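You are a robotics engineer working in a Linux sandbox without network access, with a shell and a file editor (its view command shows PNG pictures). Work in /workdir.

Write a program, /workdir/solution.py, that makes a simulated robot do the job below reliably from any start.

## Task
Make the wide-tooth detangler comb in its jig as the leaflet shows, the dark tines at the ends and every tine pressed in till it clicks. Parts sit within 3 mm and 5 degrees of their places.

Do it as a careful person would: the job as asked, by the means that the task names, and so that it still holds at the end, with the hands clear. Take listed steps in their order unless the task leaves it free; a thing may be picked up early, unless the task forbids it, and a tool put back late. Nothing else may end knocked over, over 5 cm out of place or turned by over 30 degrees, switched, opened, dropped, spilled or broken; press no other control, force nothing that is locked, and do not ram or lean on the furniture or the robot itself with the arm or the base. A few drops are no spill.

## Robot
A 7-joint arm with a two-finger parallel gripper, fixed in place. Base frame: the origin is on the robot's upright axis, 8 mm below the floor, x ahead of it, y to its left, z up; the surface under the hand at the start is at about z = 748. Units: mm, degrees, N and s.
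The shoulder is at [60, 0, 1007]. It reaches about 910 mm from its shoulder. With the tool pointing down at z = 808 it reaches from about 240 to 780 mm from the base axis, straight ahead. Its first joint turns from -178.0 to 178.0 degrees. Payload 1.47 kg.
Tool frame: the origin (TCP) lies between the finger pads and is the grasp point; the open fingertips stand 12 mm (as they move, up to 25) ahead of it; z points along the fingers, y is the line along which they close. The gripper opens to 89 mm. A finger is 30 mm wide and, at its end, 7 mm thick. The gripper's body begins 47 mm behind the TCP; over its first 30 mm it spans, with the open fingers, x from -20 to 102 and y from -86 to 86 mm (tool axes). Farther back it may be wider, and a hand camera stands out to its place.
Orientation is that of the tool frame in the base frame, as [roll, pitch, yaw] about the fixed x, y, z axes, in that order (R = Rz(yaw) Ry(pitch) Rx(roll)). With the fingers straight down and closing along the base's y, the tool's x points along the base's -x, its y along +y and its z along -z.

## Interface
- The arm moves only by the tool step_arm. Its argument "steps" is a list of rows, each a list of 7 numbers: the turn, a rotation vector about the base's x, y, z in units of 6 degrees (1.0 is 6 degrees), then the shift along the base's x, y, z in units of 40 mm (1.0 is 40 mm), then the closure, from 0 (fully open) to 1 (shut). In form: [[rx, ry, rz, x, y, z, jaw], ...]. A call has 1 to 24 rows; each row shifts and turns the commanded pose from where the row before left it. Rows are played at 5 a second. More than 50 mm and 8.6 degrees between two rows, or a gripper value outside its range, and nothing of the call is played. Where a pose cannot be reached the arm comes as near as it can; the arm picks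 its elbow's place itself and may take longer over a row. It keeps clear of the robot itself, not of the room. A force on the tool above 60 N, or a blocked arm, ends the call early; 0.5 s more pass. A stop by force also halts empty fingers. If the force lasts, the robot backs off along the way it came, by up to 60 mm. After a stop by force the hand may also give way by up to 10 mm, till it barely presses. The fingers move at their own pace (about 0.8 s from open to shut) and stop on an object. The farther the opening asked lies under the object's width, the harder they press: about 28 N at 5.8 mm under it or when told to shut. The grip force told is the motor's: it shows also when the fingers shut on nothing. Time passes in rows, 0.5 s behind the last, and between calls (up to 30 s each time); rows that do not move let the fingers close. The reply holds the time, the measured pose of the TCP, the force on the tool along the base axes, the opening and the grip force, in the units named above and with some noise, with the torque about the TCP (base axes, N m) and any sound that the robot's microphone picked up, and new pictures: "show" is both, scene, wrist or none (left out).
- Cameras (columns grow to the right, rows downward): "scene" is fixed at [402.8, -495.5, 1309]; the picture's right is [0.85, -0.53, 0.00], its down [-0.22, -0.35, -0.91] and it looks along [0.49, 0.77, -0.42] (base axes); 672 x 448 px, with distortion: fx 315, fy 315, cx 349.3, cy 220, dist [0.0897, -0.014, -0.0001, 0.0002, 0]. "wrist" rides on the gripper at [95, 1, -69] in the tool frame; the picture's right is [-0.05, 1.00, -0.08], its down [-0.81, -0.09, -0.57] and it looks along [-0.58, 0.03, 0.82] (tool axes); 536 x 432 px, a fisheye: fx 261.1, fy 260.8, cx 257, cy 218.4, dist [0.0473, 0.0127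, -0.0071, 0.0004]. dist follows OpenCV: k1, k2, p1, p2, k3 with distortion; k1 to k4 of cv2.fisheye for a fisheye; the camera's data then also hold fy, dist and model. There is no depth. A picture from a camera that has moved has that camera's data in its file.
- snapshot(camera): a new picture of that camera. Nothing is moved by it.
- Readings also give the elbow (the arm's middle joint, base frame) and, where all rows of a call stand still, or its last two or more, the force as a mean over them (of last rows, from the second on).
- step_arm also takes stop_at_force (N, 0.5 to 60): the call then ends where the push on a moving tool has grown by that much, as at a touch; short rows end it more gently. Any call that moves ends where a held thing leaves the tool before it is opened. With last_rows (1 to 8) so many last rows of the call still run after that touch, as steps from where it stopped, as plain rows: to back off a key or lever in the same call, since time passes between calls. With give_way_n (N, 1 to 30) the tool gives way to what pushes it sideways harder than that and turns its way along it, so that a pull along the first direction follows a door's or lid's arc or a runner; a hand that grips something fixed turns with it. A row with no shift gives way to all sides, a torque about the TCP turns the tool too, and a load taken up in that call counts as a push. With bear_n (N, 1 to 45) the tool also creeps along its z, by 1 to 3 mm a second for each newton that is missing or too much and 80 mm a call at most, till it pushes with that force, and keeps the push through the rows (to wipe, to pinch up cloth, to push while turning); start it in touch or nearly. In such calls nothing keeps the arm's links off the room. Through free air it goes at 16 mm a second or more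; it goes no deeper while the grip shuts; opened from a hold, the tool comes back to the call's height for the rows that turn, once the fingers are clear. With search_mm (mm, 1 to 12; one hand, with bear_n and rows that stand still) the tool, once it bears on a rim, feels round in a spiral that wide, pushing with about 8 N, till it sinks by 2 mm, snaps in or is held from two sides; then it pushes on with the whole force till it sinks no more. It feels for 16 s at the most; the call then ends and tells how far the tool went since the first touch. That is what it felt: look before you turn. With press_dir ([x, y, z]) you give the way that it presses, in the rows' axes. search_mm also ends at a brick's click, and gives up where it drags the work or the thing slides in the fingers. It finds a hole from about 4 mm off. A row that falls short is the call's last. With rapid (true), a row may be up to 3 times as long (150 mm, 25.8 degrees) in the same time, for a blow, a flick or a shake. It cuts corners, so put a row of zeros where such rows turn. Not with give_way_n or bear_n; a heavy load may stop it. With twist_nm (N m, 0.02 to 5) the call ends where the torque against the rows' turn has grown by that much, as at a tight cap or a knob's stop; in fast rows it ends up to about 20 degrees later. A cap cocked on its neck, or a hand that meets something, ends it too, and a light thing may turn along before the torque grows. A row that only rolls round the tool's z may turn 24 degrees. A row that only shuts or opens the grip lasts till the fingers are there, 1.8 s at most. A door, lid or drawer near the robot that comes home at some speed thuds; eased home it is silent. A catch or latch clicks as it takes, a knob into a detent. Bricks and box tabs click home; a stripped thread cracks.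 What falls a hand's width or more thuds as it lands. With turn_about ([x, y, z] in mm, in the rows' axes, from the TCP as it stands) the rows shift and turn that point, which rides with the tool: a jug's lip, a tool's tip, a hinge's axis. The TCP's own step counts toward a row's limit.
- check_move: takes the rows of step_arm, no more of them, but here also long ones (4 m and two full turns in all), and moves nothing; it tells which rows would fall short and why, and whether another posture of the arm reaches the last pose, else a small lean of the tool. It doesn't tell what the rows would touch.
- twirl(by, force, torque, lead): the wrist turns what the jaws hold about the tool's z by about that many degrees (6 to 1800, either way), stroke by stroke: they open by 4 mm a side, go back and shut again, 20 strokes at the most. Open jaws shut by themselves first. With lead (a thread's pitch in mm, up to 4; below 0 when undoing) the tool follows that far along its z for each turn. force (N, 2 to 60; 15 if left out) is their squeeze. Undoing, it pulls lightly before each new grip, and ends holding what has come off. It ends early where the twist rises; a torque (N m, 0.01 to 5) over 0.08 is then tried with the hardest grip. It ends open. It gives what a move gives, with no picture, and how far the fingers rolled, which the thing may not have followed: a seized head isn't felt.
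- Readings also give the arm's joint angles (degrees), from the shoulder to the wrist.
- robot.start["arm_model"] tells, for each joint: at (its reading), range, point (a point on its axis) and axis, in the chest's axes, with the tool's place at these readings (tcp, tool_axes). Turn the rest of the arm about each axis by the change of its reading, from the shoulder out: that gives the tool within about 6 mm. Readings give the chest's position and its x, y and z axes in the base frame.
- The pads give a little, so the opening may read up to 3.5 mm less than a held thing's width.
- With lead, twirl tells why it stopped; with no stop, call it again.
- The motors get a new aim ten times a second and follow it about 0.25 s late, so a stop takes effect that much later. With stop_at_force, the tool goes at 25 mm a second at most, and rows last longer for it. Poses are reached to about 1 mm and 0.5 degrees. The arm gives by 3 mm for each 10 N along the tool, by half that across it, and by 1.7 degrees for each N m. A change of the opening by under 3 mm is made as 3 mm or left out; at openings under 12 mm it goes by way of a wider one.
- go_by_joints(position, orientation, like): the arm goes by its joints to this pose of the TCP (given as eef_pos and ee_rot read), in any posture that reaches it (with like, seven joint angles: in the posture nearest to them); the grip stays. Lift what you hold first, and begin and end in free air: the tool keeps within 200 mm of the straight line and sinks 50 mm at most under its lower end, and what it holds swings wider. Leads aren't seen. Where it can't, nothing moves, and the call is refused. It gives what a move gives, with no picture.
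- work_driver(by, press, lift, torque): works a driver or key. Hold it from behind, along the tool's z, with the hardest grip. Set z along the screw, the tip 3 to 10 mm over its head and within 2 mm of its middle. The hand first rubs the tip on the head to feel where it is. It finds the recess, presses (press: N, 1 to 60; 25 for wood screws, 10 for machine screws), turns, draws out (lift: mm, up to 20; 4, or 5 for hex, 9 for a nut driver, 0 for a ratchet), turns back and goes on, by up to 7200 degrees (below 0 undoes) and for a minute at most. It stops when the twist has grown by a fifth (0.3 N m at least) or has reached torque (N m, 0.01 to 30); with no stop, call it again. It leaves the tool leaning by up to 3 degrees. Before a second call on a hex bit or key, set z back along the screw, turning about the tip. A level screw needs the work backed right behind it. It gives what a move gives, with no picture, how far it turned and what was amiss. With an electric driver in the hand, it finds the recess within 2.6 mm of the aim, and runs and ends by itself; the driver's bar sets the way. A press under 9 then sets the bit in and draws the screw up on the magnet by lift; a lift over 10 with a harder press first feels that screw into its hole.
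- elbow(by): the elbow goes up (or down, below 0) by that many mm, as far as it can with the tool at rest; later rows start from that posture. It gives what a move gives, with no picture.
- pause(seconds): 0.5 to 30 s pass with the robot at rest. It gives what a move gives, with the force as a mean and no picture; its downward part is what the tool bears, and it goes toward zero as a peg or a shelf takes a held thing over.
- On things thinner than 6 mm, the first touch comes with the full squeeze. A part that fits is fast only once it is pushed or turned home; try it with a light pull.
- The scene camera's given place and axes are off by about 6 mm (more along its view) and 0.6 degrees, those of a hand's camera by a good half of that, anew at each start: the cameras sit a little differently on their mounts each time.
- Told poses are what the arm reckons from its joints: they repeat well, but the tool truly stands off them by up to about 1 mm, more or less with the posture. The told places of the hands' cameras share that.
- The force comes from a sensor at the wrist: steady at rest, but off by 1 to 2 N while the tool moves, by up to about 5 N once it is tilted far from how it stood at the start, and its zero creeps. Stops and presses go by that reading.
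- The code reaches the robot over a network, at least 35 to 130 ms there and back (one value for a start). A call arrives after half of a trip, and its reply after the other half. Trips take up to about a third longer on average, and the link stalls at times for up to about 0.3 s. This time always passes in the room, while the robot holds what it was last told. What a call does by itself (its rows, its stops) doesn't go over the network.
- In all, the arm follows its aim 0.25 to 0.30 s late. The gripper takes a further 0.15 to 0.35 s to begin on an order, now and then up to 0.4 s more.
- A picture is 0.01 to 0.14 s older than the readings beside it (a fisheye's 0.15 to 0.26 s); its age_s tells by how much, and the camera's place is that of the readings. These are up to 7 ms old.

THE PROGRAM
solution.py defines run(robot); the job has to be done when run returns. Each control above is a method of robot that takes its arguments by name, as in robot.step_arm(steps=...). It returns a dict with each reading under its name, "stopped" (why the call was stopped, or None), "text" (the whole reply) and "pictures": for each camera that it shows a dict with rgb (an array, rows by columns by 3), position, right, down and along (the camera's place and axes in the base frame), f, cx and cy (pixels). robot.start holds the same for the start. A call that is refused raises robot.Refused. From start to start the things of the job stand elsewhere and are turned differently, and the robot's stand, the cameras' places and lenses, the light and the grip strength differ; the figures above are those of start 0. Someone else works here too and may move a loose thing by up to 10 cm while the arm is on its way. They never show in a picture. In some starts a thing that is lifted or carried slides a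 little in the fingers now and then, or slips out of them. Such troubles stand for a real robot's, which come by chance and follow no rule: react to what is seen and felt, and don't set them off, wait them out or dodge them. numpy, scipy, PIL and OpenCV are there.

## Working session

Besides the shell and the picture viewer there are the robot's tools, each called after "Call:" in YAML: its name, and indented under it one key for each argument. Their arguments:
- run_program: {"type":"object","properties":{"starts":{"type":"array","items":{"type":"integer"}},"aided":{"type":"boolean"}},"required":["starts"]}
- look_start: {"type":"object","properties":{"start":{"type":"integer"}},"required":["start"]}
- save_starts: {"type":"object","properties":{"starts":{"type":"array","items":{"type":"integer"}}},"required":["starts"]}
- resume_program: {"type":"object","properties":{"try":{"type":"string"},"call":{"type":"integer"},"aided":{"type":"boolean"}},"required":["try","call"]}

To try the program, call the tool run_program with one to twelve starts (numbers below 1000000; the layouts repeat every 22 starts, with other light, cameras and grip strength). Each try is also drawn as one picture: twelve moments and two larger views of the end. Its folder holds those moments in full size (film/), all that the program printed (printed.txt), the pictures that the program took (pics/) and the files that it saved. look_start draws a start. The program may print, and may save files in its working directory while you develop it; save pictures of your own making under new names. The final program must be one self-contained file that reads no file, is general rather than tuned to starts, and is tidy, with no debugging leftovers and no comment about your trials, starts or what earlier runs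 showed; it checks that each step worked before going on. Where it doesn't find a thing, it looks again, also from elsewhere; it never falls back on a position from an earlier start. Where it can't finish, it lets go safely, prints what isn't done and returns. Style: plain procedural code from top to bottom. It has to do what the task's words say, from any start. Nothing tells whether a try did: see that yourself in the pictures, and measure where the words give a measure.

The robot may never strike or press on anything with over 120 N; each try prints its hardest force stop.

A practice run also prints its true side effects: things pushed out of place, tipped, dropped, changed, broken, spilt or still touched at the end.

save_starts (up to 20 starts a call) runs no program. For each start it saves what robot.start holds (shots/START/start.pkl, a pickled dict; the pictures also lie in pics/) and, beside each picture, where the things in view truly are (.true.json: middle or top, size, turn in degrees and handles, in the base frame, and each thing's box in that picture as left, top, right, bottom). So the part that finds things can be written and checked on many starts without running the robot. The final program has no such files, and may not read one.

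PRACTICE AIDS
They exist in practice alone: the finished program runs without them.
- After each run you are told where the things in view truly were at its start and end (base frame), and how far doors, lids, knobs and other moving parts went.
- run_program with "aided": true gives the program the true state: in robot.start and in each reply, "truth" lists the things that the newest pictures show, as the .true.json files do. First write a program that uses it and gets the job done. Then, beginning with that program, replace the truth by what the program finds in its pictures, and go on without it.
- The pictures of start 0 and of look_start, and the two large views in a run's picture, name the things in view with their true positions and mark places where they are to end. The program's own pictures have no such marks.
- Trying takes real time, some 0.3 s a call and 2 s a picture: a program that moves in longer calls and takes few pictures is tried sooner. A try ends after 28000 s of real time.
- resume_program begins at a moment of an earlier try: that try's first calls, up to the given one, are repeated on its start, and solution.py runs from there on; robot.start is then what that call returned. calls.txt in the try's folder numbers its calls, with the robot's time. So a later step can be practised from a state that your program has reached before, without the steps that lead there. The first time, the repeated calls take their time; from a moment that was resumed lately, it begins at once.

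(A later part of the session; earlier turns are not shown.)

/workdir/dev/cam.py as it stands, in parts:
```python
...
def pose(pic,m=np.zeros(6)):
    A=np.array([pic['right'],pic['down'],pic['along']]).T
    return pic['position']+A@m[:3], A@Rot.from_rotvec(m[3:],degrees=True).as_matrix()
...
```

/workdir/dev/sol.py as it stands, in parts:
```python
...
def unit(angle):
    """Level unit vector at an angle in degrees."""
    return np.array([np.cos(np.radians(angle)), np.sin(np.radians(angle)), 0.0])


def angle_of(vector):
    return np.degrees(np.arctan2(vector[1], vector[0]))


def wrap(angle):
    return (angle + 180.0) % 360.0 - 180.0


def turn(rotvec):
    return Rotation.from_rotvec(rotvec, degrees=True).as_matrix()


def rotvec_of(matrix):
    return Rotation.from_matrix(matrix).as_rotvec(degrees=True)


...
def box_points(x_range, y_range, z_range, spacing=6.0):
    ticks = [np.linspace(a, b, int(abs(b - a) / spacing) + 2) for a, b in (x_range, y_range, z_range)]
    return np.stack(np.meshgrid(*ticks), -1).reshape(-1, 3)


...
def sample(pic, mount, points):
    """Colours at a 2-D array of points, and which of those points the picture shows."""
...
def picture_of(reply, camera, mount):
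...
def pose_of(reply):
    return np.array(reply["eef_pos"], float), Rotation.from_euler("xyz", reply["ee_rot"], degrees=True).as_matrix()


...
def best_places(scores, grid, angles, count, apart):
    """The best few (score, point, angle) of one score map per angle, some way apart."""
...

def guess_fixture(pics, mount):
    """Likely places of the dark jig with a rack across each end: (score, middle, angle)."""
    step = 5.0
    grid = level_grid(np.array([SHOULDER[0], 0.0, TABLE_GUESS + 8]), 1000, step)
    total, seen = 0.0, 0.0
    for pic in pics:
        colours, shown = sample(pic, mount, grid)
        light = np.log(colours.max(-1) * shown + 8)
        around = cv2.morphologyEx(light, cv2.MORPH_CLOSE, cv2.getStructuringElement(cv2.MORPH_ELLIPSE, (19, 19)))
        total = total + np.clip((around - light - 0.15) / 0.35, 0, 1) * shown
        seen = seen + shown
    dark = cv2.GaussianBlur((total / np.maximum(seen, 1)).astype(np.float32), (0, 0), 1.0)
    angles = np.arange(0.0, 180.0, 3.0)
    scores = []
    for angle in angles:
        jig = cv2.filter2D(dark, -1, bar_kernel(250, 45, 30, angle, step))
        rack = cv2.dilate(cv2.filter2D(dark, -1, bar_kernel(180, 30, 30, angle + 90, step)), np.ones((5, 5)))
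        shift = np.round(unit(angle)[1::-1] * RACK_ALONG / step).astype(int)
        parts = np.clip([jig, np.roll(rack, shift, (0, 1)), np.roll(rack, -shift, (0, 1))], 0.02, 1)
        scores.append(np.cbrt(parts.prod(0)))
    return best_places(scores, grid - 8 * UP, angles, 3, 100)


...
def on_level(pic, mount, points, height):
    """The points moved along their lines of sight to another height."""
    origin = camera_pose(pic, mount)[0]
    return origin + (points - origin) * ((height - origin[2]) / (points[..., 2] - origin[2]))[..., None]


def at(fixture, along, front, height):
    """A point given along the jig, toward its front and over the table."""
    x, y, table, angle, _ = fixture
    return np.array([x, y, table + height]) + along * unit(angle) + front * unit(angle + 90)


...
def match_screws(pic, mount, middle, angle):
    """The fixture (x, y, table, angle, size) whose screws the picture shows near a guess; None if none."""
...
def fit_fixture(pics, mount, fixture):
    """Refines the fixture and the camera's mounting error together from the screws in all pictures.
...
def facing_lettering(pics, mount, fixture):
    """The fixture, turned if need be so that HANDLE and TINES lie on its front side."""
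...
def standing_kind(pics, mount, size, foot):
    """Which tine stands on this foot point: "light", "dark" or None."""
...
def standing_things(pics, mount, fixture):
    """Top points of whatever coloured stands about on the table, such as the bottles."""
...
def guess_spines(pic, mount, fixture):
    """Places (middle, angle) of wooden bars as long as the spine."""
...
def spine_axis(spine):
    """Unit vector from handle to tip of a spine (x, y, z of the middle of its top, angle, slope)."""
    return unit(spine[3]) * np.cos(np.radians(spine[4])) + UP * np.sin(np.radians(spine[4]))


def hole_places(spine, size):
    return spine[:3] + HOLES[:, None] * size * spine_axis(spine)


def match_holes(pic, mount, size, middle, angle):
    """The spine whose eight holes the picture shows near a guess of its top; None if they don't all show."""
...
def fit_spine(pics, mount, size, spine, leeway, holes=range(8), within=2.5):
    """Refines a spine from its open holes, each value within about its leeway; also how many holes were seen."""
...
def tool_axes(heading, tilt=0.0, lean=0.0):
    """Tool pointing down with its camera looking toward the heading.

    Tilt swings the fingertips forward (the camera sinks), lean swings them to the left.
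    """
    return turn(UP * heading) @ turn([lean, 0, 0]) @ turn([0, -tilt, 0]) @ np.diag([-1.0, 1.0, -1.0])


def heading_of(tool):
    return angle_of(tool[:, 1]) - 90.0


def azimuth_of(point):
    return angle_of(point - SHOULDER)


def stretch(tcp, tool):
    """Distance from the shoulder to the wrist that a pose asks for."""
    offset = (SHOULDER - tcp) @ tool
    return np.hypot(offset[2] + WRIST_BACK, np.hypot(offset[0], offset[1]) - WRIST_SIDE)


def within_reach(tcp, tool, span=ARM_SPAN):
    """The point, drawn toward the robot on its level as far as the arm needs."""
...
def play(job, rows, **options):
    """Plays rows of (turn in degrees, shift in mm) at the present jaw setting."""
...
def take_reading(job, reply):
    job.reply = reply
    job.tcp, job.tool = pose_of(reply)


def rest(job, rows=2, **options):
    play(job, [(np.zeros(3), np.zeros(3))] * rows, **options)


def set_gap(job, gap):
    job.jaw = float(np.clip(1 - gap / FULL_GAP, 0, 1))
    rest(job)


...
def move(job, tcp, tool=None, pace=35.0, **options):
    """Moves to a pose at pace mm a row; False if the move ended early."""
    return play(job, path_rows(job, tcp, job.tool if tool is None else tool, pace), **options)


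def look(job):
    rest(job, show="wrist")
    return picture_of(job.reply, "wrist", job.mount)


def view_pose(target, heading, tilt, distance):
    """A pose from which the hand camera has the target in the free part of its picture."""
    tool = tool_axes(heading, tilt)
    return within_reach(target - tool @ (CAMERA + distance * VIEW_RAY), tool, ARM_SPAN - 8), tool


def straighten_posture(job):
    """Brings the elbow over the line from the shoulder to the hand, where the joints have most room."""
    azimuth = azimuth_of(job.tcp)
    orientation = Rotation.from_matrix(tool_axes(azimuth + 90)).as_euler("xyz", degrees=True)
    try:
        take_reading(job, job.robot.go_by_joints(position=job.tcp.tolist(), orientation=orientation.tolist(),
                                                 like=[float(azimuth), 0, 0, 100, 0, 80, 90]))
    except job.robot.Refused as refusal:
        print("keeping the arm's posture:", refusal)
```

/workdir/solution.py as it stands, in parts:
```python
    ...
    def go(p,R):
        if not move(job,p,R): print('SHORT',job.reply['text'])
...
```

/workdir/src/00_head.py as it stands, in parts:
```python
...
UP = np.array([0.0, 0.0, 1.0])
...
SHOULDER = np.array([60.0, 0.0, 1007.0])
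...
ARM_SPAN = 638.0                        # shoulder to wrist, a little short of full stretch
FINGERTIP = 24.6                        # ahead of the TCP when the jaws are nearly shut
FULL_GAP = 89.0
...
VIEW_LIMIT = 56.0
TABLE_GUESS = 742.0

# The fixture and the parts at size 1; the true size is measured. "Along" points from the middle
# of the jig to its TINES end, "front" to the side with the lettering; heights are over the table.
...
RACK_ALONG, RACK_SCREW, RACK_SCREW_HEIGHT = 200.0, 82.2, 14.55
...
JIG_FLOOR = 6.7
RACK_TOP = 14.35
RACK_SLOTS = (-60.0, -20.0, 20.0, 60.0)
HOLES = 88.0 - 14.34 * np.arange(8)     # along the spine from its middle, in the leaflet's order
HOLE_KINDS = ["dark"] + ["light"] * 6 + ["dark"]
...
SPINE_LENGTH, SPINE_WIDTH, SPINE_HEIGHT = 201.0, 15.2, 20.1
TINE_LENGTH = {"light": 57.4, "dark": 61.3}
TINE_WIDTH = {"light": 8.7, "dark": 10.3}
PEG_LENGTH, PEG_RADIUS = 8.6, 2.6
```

```bash
cd /workdir; python3 - <<'E'
s=open('src/20_find.py').read()
old=s[s.index('    total, seen = 0.0, 0.0'):s.index('    angles = np.arange(0.0, 180.0, 3.0)')]
s=s.replace(old,'''    colours, shown = sample(pic, mount, grid)
    light = np.log(colours.max(-1) * shown + 8)
    around = cv2.morphologyEx(light, cv2.MORPH_CLOSE, cv2.getStructuringElement(cv2.MORPH_ELLIPSE, (19, 19)))
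    dark = cv2.GaussianBlur(np.clip((around - light - 0.15) / 0.35, 0, 1) * shown, (0, 0), 1.0)
''').replace('def guess_fixture(pics,','def guess_fixture(pic,').replace('''    return best_places(scores, grid - 8 * UP, angles, 3, 100)''','''    places = best_places(scores, grid - 8 * UP, angles, 2, 100)
    return [(middle, angle) for score, middle, angle in places if score > 0.5]''').replace('Likely places of the dark jig with a rack across each end: (score, middle, angle).','Likely places (middle, angle) of the dark jig with a rack across each end.')
open('src/20_find.py','w').write(s)
s=open('src/00_head.py').read()
s=s.replace('TABLE_GUESS = 742.0\n','TABLE_GUESS = 742.0\nLOOKOUT_HEIGHT = 1090.0                 # over the leaflets and all that stands about\n')
s=s.rstrip('\n')+'''

# A tine is held near the fingers' far edge, so that they pass the tine before it.
TINE_GRIP = np.array([-8.5, 0.0, FINGERTIP])
TINE_FREE = 24.0                        # how much of it stands out below the fingertips
SPINE_GRIP = 8.0                        # along the spine from its middle, near its centre of mass


class Trouble(Exception):
    """The job can't go on."""


'''
open('src/00_head.py','w').write(s)
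s=open('src/40_motion.py').read()
s=s.replace('''    job.tcp, job.tool = pose_of(reply)
''','''    job.tcp, job.tool = pose_of(reply)
    job.force = np.array(reply.get("mean force", reply["force"]))
    job.sounds += str(reply.get("heard", ""))
    dev_reply(job, reply)  # dev
''')
s=s.replace('''    return picture_of(job.reply, "wrist", job.mount)
''','''    dev_pic(job)  # dev
    return picture_of(job.reply, "wrist", job.mount)
''')
s=s.replace('''def look(job):''','''def settle(job, point, target, tool, tolerance=0.3):
    """Brings a point that rides with the tool over a target, correcting for the play in the joints."""
    for _ in range(4):
        move(job, target - tool @ point, tool, pace=12)
        error = job.tcp + job.tool @ point - target
        if np.linalg.norm(error * [1, 1, 0.3]) < tolerance and np.linalg.norm(rotvec_of(job.tool @ tool.T)) < 0.4:
            break
    note("settle", _, error)  # dev


def travel_height(job):
    """Height of the TCP at which a held tine passes over the comb."""
    return job.fixture[2] + 80 * job.size + 66


def rise(job, height=None):
    height = travel_height(job) if height is None else height
    if job.tcp[2] < height - 5:
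        move(job, within_reach(np.array([*job.tcp[:2], height]), job.tool), pace=20)


def travel(job, tcp, tool, height=None):
    """Goes up to a safe height, across and down to a pose."""
    height = travel_height(job) if height is None else height
    rise(job, height)
    over = within_reach(np.array([*tcp[:2], max(height, tcp[2])]), tool)
    if not move(job, over, tool) and not move(job, over, tool):
        rise(job, LOOKOUT_HEIGHT)
        straighten_posture(job)
        if not move(job, over, tool):
            raise Trouble("the arm can't get to " + str(np.round(over)))
    if np.linalg.norm(over - tcp) > 3:
        move(job, tcp, tool, pace=20)


def look(job):''')
s=s.replace('''def straighten_posture''','''def look_at(job, target, heading, tilt, distance):
    travel(job, *view_pose(target, heading, tilt, distance))
    return look(job)


def straighten_posture''')
s=s.replace('''    azimuth = azimuth_of(job.tcp)
    orientation = Rotation.from_matrix(tool_axes(azimuth + 90)).as_euler("xyz", degrees=True)
''','''    azimuth = azimuth_of(job.tcp)
    tool = tool_axes(azimuth + 90)
    position, orientation = within_reach(job.tcp, tool), Rotation.from_matrix(tool).as_euler("xyz", degrees=True)
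''').replace('position=job.tcp.tolist()','position=position.tolist()')
open('src/40_motion.py','w').write(s)
E
cat > src/05_dev.py <<'E'
import pickle  # dev
np.set_printoptions(precision=2, suppress=True, linewidth=220, legacy="1.25")  # dev
DEV = SimpleNamespace(log=None, pics=0, calls=-1)  # dev
def note(*a):  # dev
    DEV.log = DEV.log or open("log.txt", "w")  # dev
    print("[%d]" % DEV.calls, *[round(float(x), 2) if isinstance(x, (float, np.floating)) else x for x in a], file=DEV.log, flush=True)  # dev
def dev_reply(job, r):  # dev
    DEV.calls += 1  # dev
    odd = [l for l in r["text"].split("\n") if not l.startswith(("time", "eef_pos", "ee_rot", "force", "torque", "finger_", "joint", "elbow", "chest", "mean force", "heard: snap")) and "as much as was asked" not in l]  # dev
    if odd: note("ODD", r["time"], odd, r["joint angles"], r["finger_gap"])  # dev
def dev_pic(job):  # dev
    p = picture_of(job.reply, "wrist", job.mount); p["truth"] = job.reply.get("truth")  # dev
    pickle.dump((p, {k: v for k, v in vars(job).items() if k not in ("robot", "reply")}), open("p%03d.pkl" % DEV.calls, "wb"))  # dev
def dev_true(job, point, name="tine"):  # dev
    T = [t for t in job.reply.get("truth") or [] if name in t["name"]]  # dev
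    t = min(T, key=lambda t: np.linalg.norm(t["centre"] - point), default=None)  # dev
    return t and ("true", (t["centre"] - point) @ turn(UP * heading_of(job.tool)), t["tilt"])  # dev
E
cat > src/26_held.py <<'E'
def measure_foot(pic, mount, size, foot, axis):
    """Where the held tine's foot shows against the table: mm beside and below the expected place, or None.

    The foot and the tine's upward axis are given in the tool frame.
    """
    step, side = 0.15, np.array([0.0, 1.0, 0.0])
    below, beside = np.arange(-22, 22, step), np.arange(-33, 34) * step
    points = foot - below[:, None, None] * axis + beside[None, :, None] * side
    colours, _ = sample(pic, mount, pic["tcp"] + points @ pic["tool"].T)
    blue = colours[..., 2] / pic["ground"][2]
    middle = blue[:, abs(beside) < 1.3].mean(1)
    reach = round(1.5 / step)
    rise_at = np.convolve(middle, np.r_[np.ones(reach), 0, -np.ones(reach)] / reach, "same")
    rise_at[:4 * reach] = rise_at[-2 * reach:] = 0
    end = rise_at.argmax()
    note("foot edge", rise_at[end])  # dev
    if rise_at[end] < 0.06:
        return None
    across = blue[end - 3 * reach:end - reach].mean(0)
    centres = np.arange(-1.5, 1.5, 0.05)
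    rim = np.linspace(0.1, 1.1, 6)
    contrast = sum(np.interp(centres[:, None] + sign * (PEG_RADIUS * size + rim), beside, across)
                   - np.interp(centres[:, None] + sign * (PEG_RADIUS * size - rim), beside, across) for sign in (-1, 1))
    return centres[contrast.sum(1).argmax()], below[end]


E
cat > src/50_plan.py <<'E'
# ---------------------------------------------------------------- choosing grips

def room_for_hand(job, tcp, tool, gap, spared):
    """Least distance in mm of the hand from the table and from standing things, except one at the spared point."""
    half = gap / 2
    hand = np.vstack([box_points((-15, 15), (-half - 7, half + 7), (0, FINGERTIP)),
                      box_points((-17, 17), (-half - 19, half + 19), (-25, -3), 10),
                      box_points((-17, 17), (-half - 44, half + 44), (-47, -35), 12),
                      box_points((-38, 38), (-54, 54), (-90, -47), 20),
                      box_points((40, 110), (-24, 24), (-60, -47), 12),
                      box_points((-75, -38), (-30, 30), (-130, -75), 20)]) @ tool.T + tcp
    tops = np.vstack([job.standing, *[tine.foot + UP * TINE_LENGTH[tine.kind] * job.size
                                      for tine in job.racked + job.fitted]])
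    tops = tops[(np.linalg.norm((tops - spared)[:, :2], axis=1) > 8) & (np.linalg.norm(tops - tcp, axis=1) < 220)]
    offsets = hand[:, None] - tops
    offsets[..., 2] = np.maximum(offsets[..., 2], 0)
    return np.linalg.norm(offsets, axis=-1).min(initial=50) - 5


def awkwardness(job, tcp, tool):
    """Cost of a pose for the wrist's roll and for coming near the leaflet behind the jig."""
    roll = abs(wrap(heading_of(tool) - azimuth_of(tcp) - 180))
    camera = tcp + tool @ [112, 0, -47] - at(job.fixture, 0, 0, 0)
    behind = -camera @ unit(job.fixture[3] + 90) - 0.35 * camera[2]
    return 2.0 * max(0.0, roll - 155) + max(0.0, behind - 95)


def tine_grip(job, tine):
    """The most upright grip (cost, TCP, heading, tilt) of a racked tine that the arm reaches with room to lift."""
    grips = []
    for heading in job.fixture[3] + np.arange(-180.0, 180.0, 10.0):
        for tilt in np.arange(0.0, 34.0, 2.0):
            tool = tool_axes(heading, tilt)
            tcp = tine.foot + UP * (TINE_FREE + 0.1 * tilt) - tool @ TINE_GRIP
            if stretch(tcp + 40 * UP, tool) <= ARM_SPAN:
                crowding = 4 * max(0.0, 8 - room_for_hand(job, tcp, tool, 22, tine.foot))
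                cost = tilt + 0.12 * abs(heading - job.fixture[3]) + crowding + awkwardness(job, tcp, tool)
                grips.append((cost, tcp, heading, tilt))
                break
    if not grips:
        raise Trouble("a tine is out of reach")
    return min(grips, key=lambda grip: grip[0])


def spine_pose(job, spine, about, tilt, lean=0.0):
    """The pose that grips a spine; about is 0 with the camera over the handle, 180 with it over the holes."""
    tool = tool_axes(spine[3] + about, tilt, lean)
    depth = SPINE_HEIGHT * job.size - 8.5 - 0.25 * abs(tilt) - 0.2 * abs(lean)
    return spine[:3] + SPINE_GRIP * spine_axis(spine) - depth * UP - FINGERTIP * tool[:, 2], tool


def spine_grip(job, spine):
    """The handiest grip (about, tilt, lean) that serves both where the spine lies and in the jig."""
    grips = []
    for about in (0, 180):
        for tilt in np.arange(-20.0, 21.0, 4.0):
            for lean in np.arange(-16.0, 17.0, 4.0):
                poses = spine_pose(job, spine, about, tilt, lean), spine_pose(job, job.seat, about, tilt)
                if all(stretch(tcp + 40 * UP, tool) <= ARM_SPAN for tcp, tool in poses):
                    crowding = sum(4 * max(0.0, 8 - room_for_hand(job, *pose, 32, spine[:3])) for pose in poses)
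                    cost = abs(tilt) + 2 * abs(lean) + crowding + sum(awkwardness(job, *pose) for pose in poses)
                    grips.append((cost + about / 60, about, tilt, lean))
    if not grips:
        raise Trouble("the spine is out of reach")
    note("spine grip", min(grips))  # dev
    return min(grips)[1:]


E
cat > src/60_survey.py <<'E'
# ---------------------------------------------------------------- the jig and the racks

def find_fixture(job):
    """Finds the fixture, looking from elsewhere if need be; returns it with the picture that shows its screws."""
    pics = [picture_of(job.reply, camera, job.mount) for camera in ("scene", "wrist")]
    rise(job, LOOKOUT_HEIGHT)
    if abs(job.reply["joint angles"][2]) > 20:
        straighten_posture(job)
    for lookout in (None, 15, -25, -65, 50):
        if lookout is not None:
            point = np.array([*(SHOULDER + 400 * unit(lookout))[:2], LOOKOUT_HEIGHT])
            travel(job, point, tool_axes(lookout + 80, -10), LOOKOUT_HEIGHT)
            rest(job, show="both")
            pics = [picture_of(job.reply, camera, job.mount) for camera in ("wrist", "scene")]
        for middle, angle in (guess for pic in pics for guess in guess_fixture(pic, job.mount)):
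            angle = azimuth_of(middle) + (angle - azimuth_of(middle)) % 180
            for swing, distance in ((0, 380), (50, 340)):
                travel(job, *view_pose(middle + 30 * unit(angle + 90), angle + swing, -12, distance), LOOKOUT_HEIGHT)
                close_up = look(job)
                fixture = match_screws(close_up, job.mount, middle, angle)
                if fixture is not None:
                    return fixture, close_up
    raise Trouble("the jig wasn't found")


def survey(job):
    """Measures the fixture and the camera's mounting from all sides, and sees which tine stands where."""
    fixture, pic = find_fixture(job)
    pics = [pic]
    job.mount, job.fixture, errors = fit_fixture(pics, job.mount, fixture)
    job.size = job.fixture[4]
    azimuth = azimuth_of(job.fixture[:3])
    for swing, tilt, along, distance in ((40, -15, 0, 280), (45, 15, 150, 260), (100, 0, 150, 240), (160, -10, 0, 260),
                                         (280, -10, 60, 250), (220, 15, -130, 280), (100, 0, -190, 250)):
        pics.append(look_at(job, at(job.fixture, along, 0, 0), azimuth + swing, tilt, distance))
        job.mount, job.fixture, errors = fit_fixture(pics, job.mount, job.fixture)
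    note("survey", job.mount, job.fixture, len(errors), np.median(errors))  # dev
    if len(errors) < 16 or np.median(errors) > 0.8:
        raise Trouble("the jig couldn't be measured")
    job.fixture = facing_lettering(pics, job.mount, job.fixture)
    job.size = job.fixture[4]
    job.seat = np.array([*at(job.fixture, 0, 0, (JIG_FLOOR + SPINE_HEIGHT) * job.size), job.fixture[3], 0.0])
    feet = np.array([at(job.fixture, end * RACK_ALONG, slot * job.size, (RACK_TOP - PEG_LENGTH) * job.size)
                     for end in (1, -1) for slot in RACK_SLOTS])
    tines = [SimpleNamespace(foot=foot, kind=standing_kind(pics, job.mount, job.size, foot)) for foot in feet]
    job.racked = [tine for tine in tines if tine.kind]
    note("racked", [t.kind for t in tines])  # dev
    standing = standing_things(pics, job.mount, job.fixture)
    job.standing = standing[np.linalg.norm((standing[:, None] - feet)[..., :2], axis=-1).min(1) > 18]
    return pics


E
cat > src/70_spine.py <<'E'
# ---------------------------------------------------------------- the spine

def spine_in(job, pic):
    """The spine as this picture shows it, or None."""
    for middle, angle in guess_spines(pic, job.mount, job.fixture):
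        top = on_level(pic, job.mount, middle, job.fixture[2] + SPINE_HEIGHT * job.size)
        spine = match_holes(pic, job.mount, job.size, top, angle)
        if spine is not None:
            return fit_spine([pic], job.mount, job.size, spine, np.array([5, 5, 3, 5, 0.3]))[0]
    return None


def find_spine(job, pics):
    """Looks closely wherever the pictures hint at the spine, then round about the fixture."""
    angle, tried = job.fixture[3], []
    lookouts = ((0, 120), (-250, 120), (250, 120), (0, 280), (0, 0))
    wider = (look_at(job, at(job.fixture, along, front, 0), angle, -12, 400) for along, front in lookouts)
    for batch in (pics, wider):
        for pic in batch:
            for middle, _ in guess_spines(pic, job.mount, job.fixture):
                visits = sum(np.linalg.norm(middle - earlier) < 50 for earlier in tried)
                if visits < 2 and (middle - job.fixture[:3]) @ unit(angle + 90) > -150:
                    tried.append(middle)
                    spine = spine_in(job, look_near(job, middle, 60 * visits))
                    if spine is not None:
                        return spine
    raise Trouble("the spine wasn't found with its holes up")


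def look_near(job, target, swing=0.0):
    """A picture of a place on the table from above, taken clear of the leaflet."""
    front = unit(job.fixture[3] + 90)
    target = target + front * max(0.0, -40 - (target - job.fixture[:3]) @ front)
    return look_at(job, target, job.fixture[3] - swing, -8, 270)


def take_spine(job, spine):
    """Grips the spine if it still lies there; returns the grip, or None."""
    about, tilt, lean = spine_grip(job, spine)
    tcp, tool = spine_pose(job, spine, about, tilt, lean)
    set_gap(job, 50)
    travel(job, within_reach(tcp + 70 * UP, tool), tool)
    spine, seen = fit_spine([look(job)], job.mount, job.size, spine, np.array([2, 2, 0.5, 2, 0.1]))
    note("over spine", spine, seen, dev_true(job, spine[:3], "spine"))  # dev
    if seen < 4:
        return None
    set_gap(job, 32)
    tcp, tool = spine_pose(job, spine, about, tilt, lean)
    move(job, tcp + 25 * UP, tool, pace=15)
    if not move(job, tcp, tool, pace=5, stop_at_force=6):
        return None
    set_gap(job, 0)
    note("spine gap", job.reply["finger_gap"], SPINE_WIDTH * job.size)  # dev
    if not holds(job, SPINE_WIDTH):
        set_gap(job, 32)
        return None
    return SimpleNamespace(about=about, tilt=tilt)


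def holds(job, width):
    return abs(job.reply["finger_gap"] - width * job.size) < 0.12 * width * job.size


def held_spine(job, grip):
    """Measures the spine in the hand by its holes; None if they aren't where the grip should have them."""
    tcp, tool = spine_pose(job, job.seat, grip.about, grip.tilt)
    pic = look(job)
    carry = job.tool @ tool.T
    axis = carry @ spine_axis(job.seat)
    spine = np.array([*(job.tcp + carry @ (job.seat[:3] - tcp)), angle_of(axis), np.degrees(np.arcsin(axis[2]))])
    first = spine  # dev
    for within in (6.0, 2.0):
        spine, seen = fit_spine([pic], job.mount, job.size, spine, np.array([2, 2, 1, 0.5, 1]), within=within)
    note("held spine", (spine - first)[:3] @ turn(UP * first[3]), (spine - first)[3:], seen, dev_true(job, spine[:3] - 9.2 * job.size * UP, "spine"))  # dev
    return spine if seen >= 3 else None


def seat_spine(job, grip):
    """Carries the held spine to the jig, lowers it between the rails and lets go."""
    tcp, tool = spine_pose(job, job.seat, grip.about, grip.tilt)
    travel(job, tcp + 25 * UP, tool, job.fixture[2] + 70 * job.size + 50)
    if not holds(job, SPINE_WIDTH):
        return
    spine = held_spine(job, grip)
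    if spine is None:
        middle = (job.seat[:3] - tcp) @ tool
    else:
        middle = (spine[:3] - job.tcp) @ job.tool
        tool = turn(UP * wrap(job.seat[3] - spine[3])) @ turn(unit(spine[3] + 90) * spine[4]) @ job.tool
    for along, front in ((0, 0), (1, 0), (-1, 0), (0, 0.9), (0, -0.9)):
        target = job.seat[:3] + along * unit(job.seat[3]) + front * unit(job.seat[3] + 90)
        settle(job, middle, target + 8 * UP, tool)
        move(job, job.tcp - 20 * UP, pace=1.5, stop_at_force=6)
        proud = (job.tcp + job.tool @ middle - target)[2]
        note("spine down", proud, job.force)  # dev
        if proud < 2.2:
            break
    set_gap(job, 32)


def is_seated(job, spine):
    off = (spine[:3] - job.seat[:3]) @ turn(UP * job.seat[3])
    note("spine off", off, wrap(spine[3] - job.seat[3]), spine[4])  # dev
    return np.all(abs(off) < [2.2, 1.6, 2.2]) and abs(wrap(spine[3] - job.seat[3])) < 1.2


def place_spine(job, pics):
    for _ in range(8):
        spine = find_spine(job, pics)
        if is_seated(job, spine):
            job.spine = spine
            return
        grip = take_spine(job, spine)
        if grip is not None:
            seat_spine(job, grip)
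        rise(job)
        set_gap(job, FULL_GAP)
        pics = [look(job)]
    raise Trouble("the spine wouldn't go into the jig")


E
cat > src/80_tines.py <<'E'
# ---------------------------------------------------------------- the tines

def take_racked_tine(job, kind):
    """Draws the handiest tine of this kind out of its rack; returns how it is held, or None."""
    grips = [(tine_grip(job, tine), tine) for tine in job.racked if tine.kind == kind]
    (cost, tcp, heading, tilt), tine = min(grips, key=lambda pair: pair[0][0])
    note("TAKE", kind, tine.foot, "cost", cost, "heading", heading - job.fixture[3], "tilt", tilt)  # dev
    tool = tool_axes(heading, tilt)
    job.jaw = 1 - 22 / FULL_GAP
    travel(job, tcp + 40 * UP, tool)
    move(job, tcp + 3 * UP, tool, pace=5, stop_at_force=6)
    settle(job, np.zeros(3), tcp, tool, 0.45)
    set_gap(job, 0)
    job.racked = [other for other in job.racked if other is not tine]
    held = SimpleNamespace(kind=kind, tilt=tilt, foot=(tine.foot - job.tcp) @ job.tool * [1, 0, 1], axis=UP @ tool)
    note("gap", job.reply["finger_gap"], TINE_WIDTH[kind] * job.size, job.force, job.reply["finger_force"])  # dev
    move(job, job.tcp + 20 * UP, pace=5)
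    return held if holds(job, TINE_WIDTH[kind]) else None


def press_in(job, foot, hole):
    """Presses the held tine into the hole in small steps, yielding sideways; returns how deep it got.

    It stops at the click, where the tine stands on the rim, or where it slides in the fingers.
    """
    rest(job)
    unloaded = job.force
    job.sounds = ""
    move(job, job.tcp - 14 * UP, pace=1.0, stop_at_force=4)
    aim = job.tcp.copy()
    inward = -unit(azimuth_of(job.tcp))
    for _ in range(24):
        push = job.force - unloaded
        depth = (hole - job.tcp - job.tool @ foot)[2]
        note("   press", -(hole - job.tcp - job.tool @ foot) @ turn(UP * job.fixture[3]), push @ turn(UP * job.fixture[3]), job.sounds)  # dev
        if "snap" in job.sounds or depth > PEG_LENGTH * job.size + 4 or push[2] > (42 if depth > 1.8 else 14):
            break
        # The arm gives under load, and outward as it does; the aim leads it by as much.
        step = 2.0 * (0.25 * inward - UP) + np.clip(0.2 * push * [1, 1, 0], -0.8, 0.8)
        play(job, [(np.zeros(3), step)])
        aim += step
    play(job, [(np.zeros(3), (job.tcp - aim) / 2)] * 2)
    note("   eased", job.force - unloaded)  # dev
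    return depth


def insert_tine(job, held, index):
    """Brings the held tine to its hole and presses it in; True if it clicked."""
    angle = job.fixture[3]
    tool = tool_axes(angle, held.tilt)
    hole = hole_places(job.spine, job.size)[index]
    travel(job, hole + 48 * unit(angle + 90) - 12 * unit(angle) + 16 * UP - tool @ held.foot, tool)
    pic = look(job)
    if not holds(job, TINE_WIDTH[held.kind]):
        return False
    spine, seen = fit_spine([pic], job.mount, job.size, job.seat, np.array([1, 1, 0.2, 0.2, 0.01]), range(index, 8))
    note("holes", (spine - job.seat)[:3] @ turn(UP * angle), (spine - job.seat)[3], seen)  # dev
    job.spine = spine
    hole = hole_places(spine, job.size)[index]
    seen = measure_foot(pic, job.mount, job.size, held.foot, held.axis)
    note("foot", np.array(seen), dev_true(job, job.tcp + job.tool @ (held.foot + held.axis * TINE_LENGTH[held.kind] * job.size / 2)))  # dev
    foot = held.foot
    if seen is not None:
        ray = job.tcp + job.tool @ foot - pic["position"]
        forward = 1.6 - seen[1] * (ray @ unit(angle)) / -ray[2]
        foot = foot + [0, seen[0], 0] + forward * unit(angle) @ job.tool
        note("forward", forward)  # dev
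    move(job, hole - 2 * unit(angle) + 10 * UP - tool @ foot, tool, pace=15)
    settle(job, foot, hole + 3 * UP, tool, 0.25)
    press_in(job, foot, hole)
    clicked = "snap" in job.sounds
    set_gap(job, 22)
    return clicked


def fit_tine(job, index):
    kind = HOLE_KINDS[index]
    held = take_racked_tine(job, kind)
    ok = held is not None and insert_tine(job, held, index)
    note("RESULT", index, ok)  # dev
    foot = hole_places(job.spine, job.size)[index] - UP * PEG_LENGTH * job.size
    job.fitted.append(SimpleNamespace(foot=foot, kind=kind))


E
cat > src/90_run.py <<'E'
# ---------------------------------------------------------------- the job

def run(robot):
    job = SimpleNamespace(robot=robot, jaw=0.0, mount=np.zeros(6), sounds="", fixture=None, spine=None, fitted=[])
    take_reading(job, robot.start)
    try:
        place_spine(job, survey(job))
        for index in range(len(HOLES)):
            fit_tine(job, index)
        rise(job)
        look_at(job, job.seat[:3], job.fixture[3], 0, 300)
    except Trouble as trouble:
        print("not done:", trouble)
E
cat > dev/build.sh <<'E'
cd /workdir; cat src/*.py > dev/sol.py
if [ "$1" = final ]; then grep -v '# dev$' dev/sol.py > solution.py; else cp dev/sol.py solution.py; fi
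python3 -m py_compile solution.py
E
sh dev/build.sh
```

```text
(no output)
```

Call:
run_program:
  starts: [0,9,1]
  aided: true

```text
start 0: the program ran to its end; ended at 352 s after 259 calls; force stops 0; side effects: none; picture: runs/010_start0/film.png
truly, at the start (base frame, mm): comb spine middle [504.0, 275.0, 759.0], turned 59.0 degrees; end tine middle [621.0, 418.0, 784.0], turned -90.0 degrees; comb tine middle [541.0, 418.0, 782.0], turned -90.0 degrees; comb tine middle [581.0, 418.0, 782.0], turned -90.0 degrees; comb tine middle [661.0, 418.0, 782.0], turned -90.0 degrees; comb tine middle [539.0, 18.0, 782.0], turned -90.0 degrees; comb tine middle [620.0, 18.0, 782.0], turned -90.0 degrees; comb tine middle [580.0, 18.0, 782.0], turned -90.0 degrees; end tine middle [660.0, 18.0, 784.0], turned -90.0 degrees
truly, at the end (base frame, mm): comb spine middle [600.0, 218.0, 766.0], turned -90.0 degrees; end tine middle [600.0, 206.0, 796.0], turned -90.0 degrees; comb tine middle [600.0, 235.0, 795.0], turned -89.0 degrees; comb tine middle [600.0, 249.0, 794.0], turned -167.0 degrees; comb tine middle [600.0, 220.0, 795.0], turned -90.0 degrees; comb tine middle [601.0, 263.0, 794.0], turned -91.0 degrees; comb tine middle [601.0, 292.0, 794.0], turned -131.0 degrees; comb tine middle [557.0, 205.0, 752.0], turned -173.0 degrees; end tine middle [645.0, 175.0, 756.0], turned 104.0 degrees; comb leaflet middle [837.0, 176.0, 875.0], turned -89.0 degrees; lavender roller bottle middle [655.0, -65.0, 777.0], turned -141.0 degrees; rosemary roller bottle middle [535.0, -107.0, 777.0], turned -147.0 degrees; jojoba roller bottle middle [457.0, -96.0, 777.0], turned -27.0 degrees; rosehip roller bottle middle [601.0, -146.0,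 777.0], turned -108.0 degrees

start 9: the program ran to its end; ended at 389 s after 313 calls; force stops 0; side effects: none; picture: runs/010_start9/film.png
truly, at the start (base frame, mm): comb spine middle [469.0, -153.0, 761.0], turned -56.0 degrees; end tine middle [835.0, -152.0, 787.0], turned -135.0 degrees; comb tine middle [748.0, -64.0, 785.0], turned -135.0 degrees; comb tine middle [777.0, -94.0, 785.0], turned -135.0 degrees; comb tine middle [806.0, -123.0, 785.0], turned -135.0 degrees; comb tine middle [464.0, -346.0, 785.0], turned -135.0 degrees; comb tine middle [493.0, -375.0, 785.0], turned -135.0 degrees; comb tine middle [551.0, -434.0, 785.0], turned -135.0 degrees; end tine middle [522.0, -405.0, 787.0], turned -135.0 degrees; dial middle [345.0, 261.0, 908.0], turned to 0.0 degrees (shut 0.0, open 355.0); kitchen timer middle [345.0, 261.0, 877.0], turned -111.0 degrees; stirring rod middle [380.0, 387.0, 942.0], turned -134.0 degrees; utensil pot middle [395.0, 403.0, 900.0], turned -134.0 degrees
truly, at the end (base frame, mm): comb spine middle [649.0, -249.0, 769.0], turned -135.0 degrees; end tine middle [392.0, -205.0, 755.0], turned 2.0 degrees; comb tine middle [672.0, -227.0, 798.0], turned -136.0 degrees; comb tine middle [661.0, -237.0, 798.0], turned -106.0 degrees; comb tine middle [650.0, -248.0, 798.0], turned -105.0 degrees; comb tine middle [682.0, -216.0, 798.0], turned -135.0 degrees; comb tine middle [693.0, -206.0, 798.0], turned -165.0 degrees; comb tine middle [703.0, -195.0, 798.0], turned -136.0 degrees; end tine middle [714.0, -185.0, 800.0], turned -135.0 degrees; comb leaflet middle [809.0, -411.0, 890.0], turned -133.0 degrees; jojoba roller bottle middle [359.0, -348.0, 784.0], turned -167.0 degrees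; lavender roller bottle middle [473.0, -520.0, 784.0], turned -114.0 degrees; rosemary roller bottle middle [400.0, -463.0, 784.0], turned 177.0 degrees; rosehip roller bottle middle [366.0, -534.0, 784.0], turned -122.0 degrees
truly, parts that move: dial turns from 0 (shut) to 355 (open) degrees: 0 at the start, 0 to 0 on the way, 0 at the end

start 1: the program ran to its end; ended at 384 s after 291 calls; force stops 0; side effects: none; picture: runs/010_start1/film.png
truly, at the start (base frame, mm): comb spine middle [574.0, -6.0, 748.0], turned -164.0 degrees; end tine middle [767.0, 31.0, 776.0], turned -8.0 degrees; comb tine middle [371.0, 85.0, 774.0], turned -8.0 degrees; comb tine middle [773.0, 75.0, 774.0], turned -8.0 degrees; comb tine middle [389.0, 219.0, 774.0], turned -8.0 degrees; comb tine middle [377.0, 130.0, 774.0], turned -8.0 degrees; comb tine middle [779.0, 120.0, 774.0], turned -8.0 degrees; comb tine middle [785.0, 164.0, 774.0], turned -8.0 degrees; end tine middle [383.0, 174.0, 776.0], turned -8.0 degrees; dial middle [386.0, -420.0, 893.0], turned to 0.0 degrees (shut 0.0, open 355.0); kitchen timer middle [386.0, -420.0, 863.0], turned -32.0 degrees; stirring rod middle [258.0, -415.0, 917.0], turned 13.0 degrees; utensil pot middle [239.0, -420.0, 880.0], turned 13.0 degrees
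truly, at the end (base frame, mm): comb spine middle [577.0, 124.0, 756.0], turned -8.0 degrees; end tine middle [589.0, 123.0, 790.0], turned 65.0 degrees; comb tine middle [527.0, 131.0, 788.0], turned -8.0 degrees; comb tine middle [543.0, 129.0, 793.0], turned 96.0 degrees; comb tine middle [494.0, 136.0, 793.0], turned -11.0 degrees; comb tine middle [511.0, 134.0, 788.0], turned -8.0 degrees; comb tine middle [558.0, 127.0, 788.0], turned 106.0 degrees; comb tine middle [574.0, 125.0, 789.0], turned 111.0 degrees; end tine middle [479.0, 138.0, 790.0], turned -10.0 degrees; comb leaflet middle [565.0, 350.0, 863.0], turned -14.0 degrees; lavender roller bottle middle [866.0, 145.0, 768.0], turned -15.0 degrees; jojoba roller bottle middle [858.0, -11.0, 768.0], turned -22.0 degrees; rosemary roller bottle middle [930.0, 40.0, 768.0], turned -29.0 degrees; rosehip roller bottle middle [988.0, 95.0, 768.0], turned -39.0 degrees
truly, parts that move: dial turns from 0 (shut) to 355 (open) degrees: 0 at the start, 0 to 0 on the way, 0 at the end
```

```bash
cd /workdir && wc -l src/*.py && cat dev/build.sh && cat src/00_head.py src/05_dev.py src/10_camera.py
```

```text
   48 src/00_head.py
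   17 src/05_dev.py
  110 src/10_camera.py
   41 src/20_find.py
  112 src/22_marks.py
   92 src/24_parts.py
   26 src/26_held.py
  150 src/40_motion.py
   68 src/50_plan.py
   52 src/60_survey.py
  121 src/70_spine.py
   84 src/80_tines.py
   13 src/90_run.py
  934 total
cd /workdir; cat src/*.py > dev/sol.py
if [ "$1" = final ]; then grep -v '# dev$' dev/sol.py > solution.py; else cp dev/sol.py solution.py; fi
python3 -m py_compile solution.py
"""Assembles the wide-tooth detangler comb: the spine into its jig, then eight tines from tip to handle."""
from types import SimpleNamespace

import cv2
import numpy as np
from scipy.optimize import least_squares
from scipy.spatial.transform import Rotation

UP = np.array([0.0, 0.0, 1.0])

# The robot (mm, degrees).
SHOULDER = np.array([60.0, 0.0, 1007.0])
WRIST_BACK, WRIST_SIDE = 247.0, 76.0    # the wrist's centre from the TCP: along the tool, and across it
ARM_SPAN = 638.0                        # shoulder to wrist, a little short of full stretch
FINGERTIP = 24.6                        # ahead of the TCP when the jaws are nearly shut
FULL_GAP = 89.0
CAMERA = np.array([90.0, 0.0, -66.0])   # roughly, in the tool frame
VIEW_RAY = np.array([-0.375, 0.0, 0.927])
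VIEW_LIMIT = 56.0
TABLE_GUESS = 742.0
LOOKOUT_HEIGHT = 1090.0                 # over the leaflets and all that stands about

# The fixture and the parts at size 1; the true size is measured. "Along" points from the middle
# of the jig to its TINES end, "front" to the side with the lettering; heights are over the table.
JIG_SCREW = np.array([117.7, 17.27, 6.6])
RACK_ALONG, RACK_SCREW, RACK_SCREW_HEIGHT = 200.0, 82.2, 14.55
SCREW_RADIUS = 3.3
JIG_FLOOR = 6.7
RACK_TOP = 14.35
RACK_SLOTS = (-60.0, -20.0, 20.0, 60.0)
HOLES = 88.0 - 14.34 * np.arange(8)     # along the spine from its middle, in the leaflet's order
HOLE_KINDS = ["dark"] + ["light"] * 6 + ["dark"]
HOLE_RADIUS = 3.4
SPINE_LENGTH, SPINE_WIDTH, SPINE_HEIGHT = 201.0, 15.2, 20.1
TINE_LENGTH = {"light": 57.4, "dark": 61.3}
TINE_WIDTH = {"light": 8.7, "dark": 10.3}
PEG_LENGTH, PEG_RADIUS = 8.6, 2.6

# A tine is held near the fingers' far edge, so that they pass the tine before it.
TINE_GRIP = np.array([-8.5, 0.0, FINGERTIP])
TINE_FREE = 24.0                        # how much of it stands out below the fingertips
SPINE_GRIP = 8.0                        # along the spine from its middle, near its centre of mass


class Trouble(Exception):
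    """The job can't go on."""


import pickle  # dev
np.set_printoptions(precision=2, suppress=True, linewidth=220, legacy="1.25")  # dev
DEV = SimpleNamespace(log=None, pics=0, calls=-1)  # dev
def note(*a):  # dev
    DEV.log = DEV.log or open("log.txt", "w")  # dev
    print("[%d]" % DEV.calls, *[round(float(x), 2) if isinstance(x, (float, np.floating)) else x for x in a], file=DEV.log, flush=True)  # dev
def dev_reply(job, r):  # dev
    DEV.calls += 1  # dev
    odd = [l for l in r["text"].split("\n") if not l.startswith(("time", "eef_pos", "ee_rot", "force", "torque", "finger_", "joint", "elbow", "chest", "mean force", "heard: snap")) and "as much as was asked" not in l]  # dev
    if odd: note("ODD", r["time"], odd, r["joint angles"], r["finger_gap"])  # dev
def dev_pic(job):  # dev
    p = picture_of(job.reply, "wrist", job.mount); p["truth"] = job.reply.get("truth")  # dev
    pickle.dump((p, {k: v for k, v in vars(job).items() if k not in ("robot", "reply")}), open("p%03d.pkl" % DEV.calls, "wb"))  # dev
def dev_true(job, point, name="tine"):  # dev
    T = [t for t in job.reply.get("truth") or [] if name in t["name"]]  # dev
    t = min(T, key=lambda t: np.linalg.norm(t["centre"] - point), default=None)  # dev
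    return t and ("true", (t["centre"] - point) @ turn(UP * heading_of(job.tool)), t["tilt"])  # dev
# ---------------------------------------------------------------- geometry and cameras

def unit(angle):
    """Level unit vector at an angle in degrees."""
    return np.array([np.cos(np.radians(angle)), np.sin(np.radians(angle)), 0.0])


def angle_of(vector):
    return np.degrees(np.arctan2(vector[1], vector[0]))


def wrap(angle):
    return (angle + 180.0) % 360.0 - 180.0


def turn(rotvec):
    return Rotation.from_rotvec(rotvec, degrees=True).as_matrix()


def rotvec_of(matrix):
    return Rotation.from_matrix(matrix).as_rotvec(degrees=True)


def camera_pose(pic, mount):
    """Place and axes of a picture's camera; mount is the hand camera's mounting error."""
    axes = np.array([pic["right"], pic["down"], pic["along"]]).T
    if not pic["on_hand"]:
        return np.array(pic["position"]), axes
    return pic["position"] + axes @ mount[:3], axes @ turn(mount[3:])


def to_pixels(pic, local):
    """Pixels of points given in the camera's axes, and their angles off its axis."""
    k = pic["dist"]
    across = np.hypot(local[..., 0], local[..., 1]) + 1e-9
    angle = np.arctan2(across, local[..., 2])
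    if pic["model"] == "fisheye":
        t = np.minimum(angle, 1.6)
        radius = t * (1 + k[0] * t**2 + k[1] * t**4 + k[2] * t**6 + k[3] * t**8)
    else:
        t = np.tan(np.minimum(angle, 1.1))
        radius = t * (1 + k[0] * t**2 + k[1] * t**4 + k[4] * t**6)
    column = pic["cx"] + pic["f"] * radius * local[..., 0] / across
    row = pic["cy"] + pic["fy"] * radius * local[..., 1] / across
    return np.stack([column, row], -1), np.degrees(angle)


def project(pic, mount, points):
    origin, axes = camera_pose(pic, mount)
    return to_pixels(pic, (points - origin) @ axes)[0]


def box_points(x_range, y_range, z_range, spacing=6.0):
    ticks = [np.linspace(a, b, int(abs(b - a) / spacing) + 2) for a, b in (x_range, y_range, z_range)]
    return np.stack(np.meshgrid(*ticks), -1).reshape(-1, 3)


def clear_pixels(pic, mount):
    """Mask of the pixels that show the room rather than the gripper or the lens's rim."""
    mask = np.ones(pic["rgb"].shape[:2], np.uint8)
    if pic["on_hand"]:
        half = pic["gap"] / 2
        tip = np.interp(pic["gap"], [0, 30, 60, 89], [24.5, 24.8, 21.5, 12])
        parts = [box_points((-30, 38), (-54, 54), (-80, -53))]
        for side in (-1, 1):
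            pad = box_points((-15, 15), (half, half + 8), (tip - 36, tip))
            knuckle = box_points((-17, 17), (half + 1, half + 19), (tip - 52, tip - 28))
            link = box_points((-17, 17), (14, half + 44), (-70, tip - 66))
            parts += [part * [1, side, 1] for part in (np.vstack([pad, knuckle]), np.vstack([knuckle, link]))]
        for part in parts:
            outline = project(pic, mount, pic["tcp"] + part @ pic["tool"].T)
            cv2.fillConvexPoly(mask, cv2.convexHull(outline.round().astype(np.int32)), 0)
    return mask


def sample(pic, mount, points):
    """Colours at a 2-D array of points, and which of those points the picture shows."""
    origin, axes = camera_pose(pic, mount)
    pixels, angle = to_pixels(pic, (points - origin) @ axes)
    pixels = pixels.astype(np.float32)
    colours = cv2.remap(pic["rgb"].astype(np.float32), pixels, None, cv2.INTER_CUBIC)
    shown = cv2.remap(pic["clear"], pixels, None, cv2.INTER_NEAREST) > 0
    return np.clip(colours, 0, 255), shown & (angle < VIEW_LIMIT)


def tints(pic, mount, points):
    """Like sample, but as logarithms of the colours' ratios to that of the table."""
    colours, shown = sample(pic, mount, points)
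    return np.log((colours / pic["ground"] + 0.04) / 1.04), shown


def level_grid(centre, half, step, angle=0.0):
    """Square grid of points on a level plane; its columns run along the angle."""
    ticks = np.arange(-round(half / step), round(half / step) + 1) * step
    return centre + ticks[None, :, None] * unit(angle) + ticks[:, None, None] * unit(angle + 90)


def picture_of(reply, camera, mount):
    pic = dict(reply["pictures"][camera], on_hand=camera == "wrist", gap=reply["finger_gap"])
    pic["tcp"], pic["tool"] = pose_of(reply)
    pic["clear"] = clear_pixels(pic, mount)
    rows, columns = pic["clear"].shape
    pic["ground"] = np.median(pic["rgb"][rows // 10:rows // 2, columns // 5:-columns // 5], axis=(0, 1))
    return pic


def pose_of(reply):
    return np.array(reply["eef_pos"], float), Rotation.from_euler("xyz", reply["ee_rot"], degrees=True).as_matrix()
```

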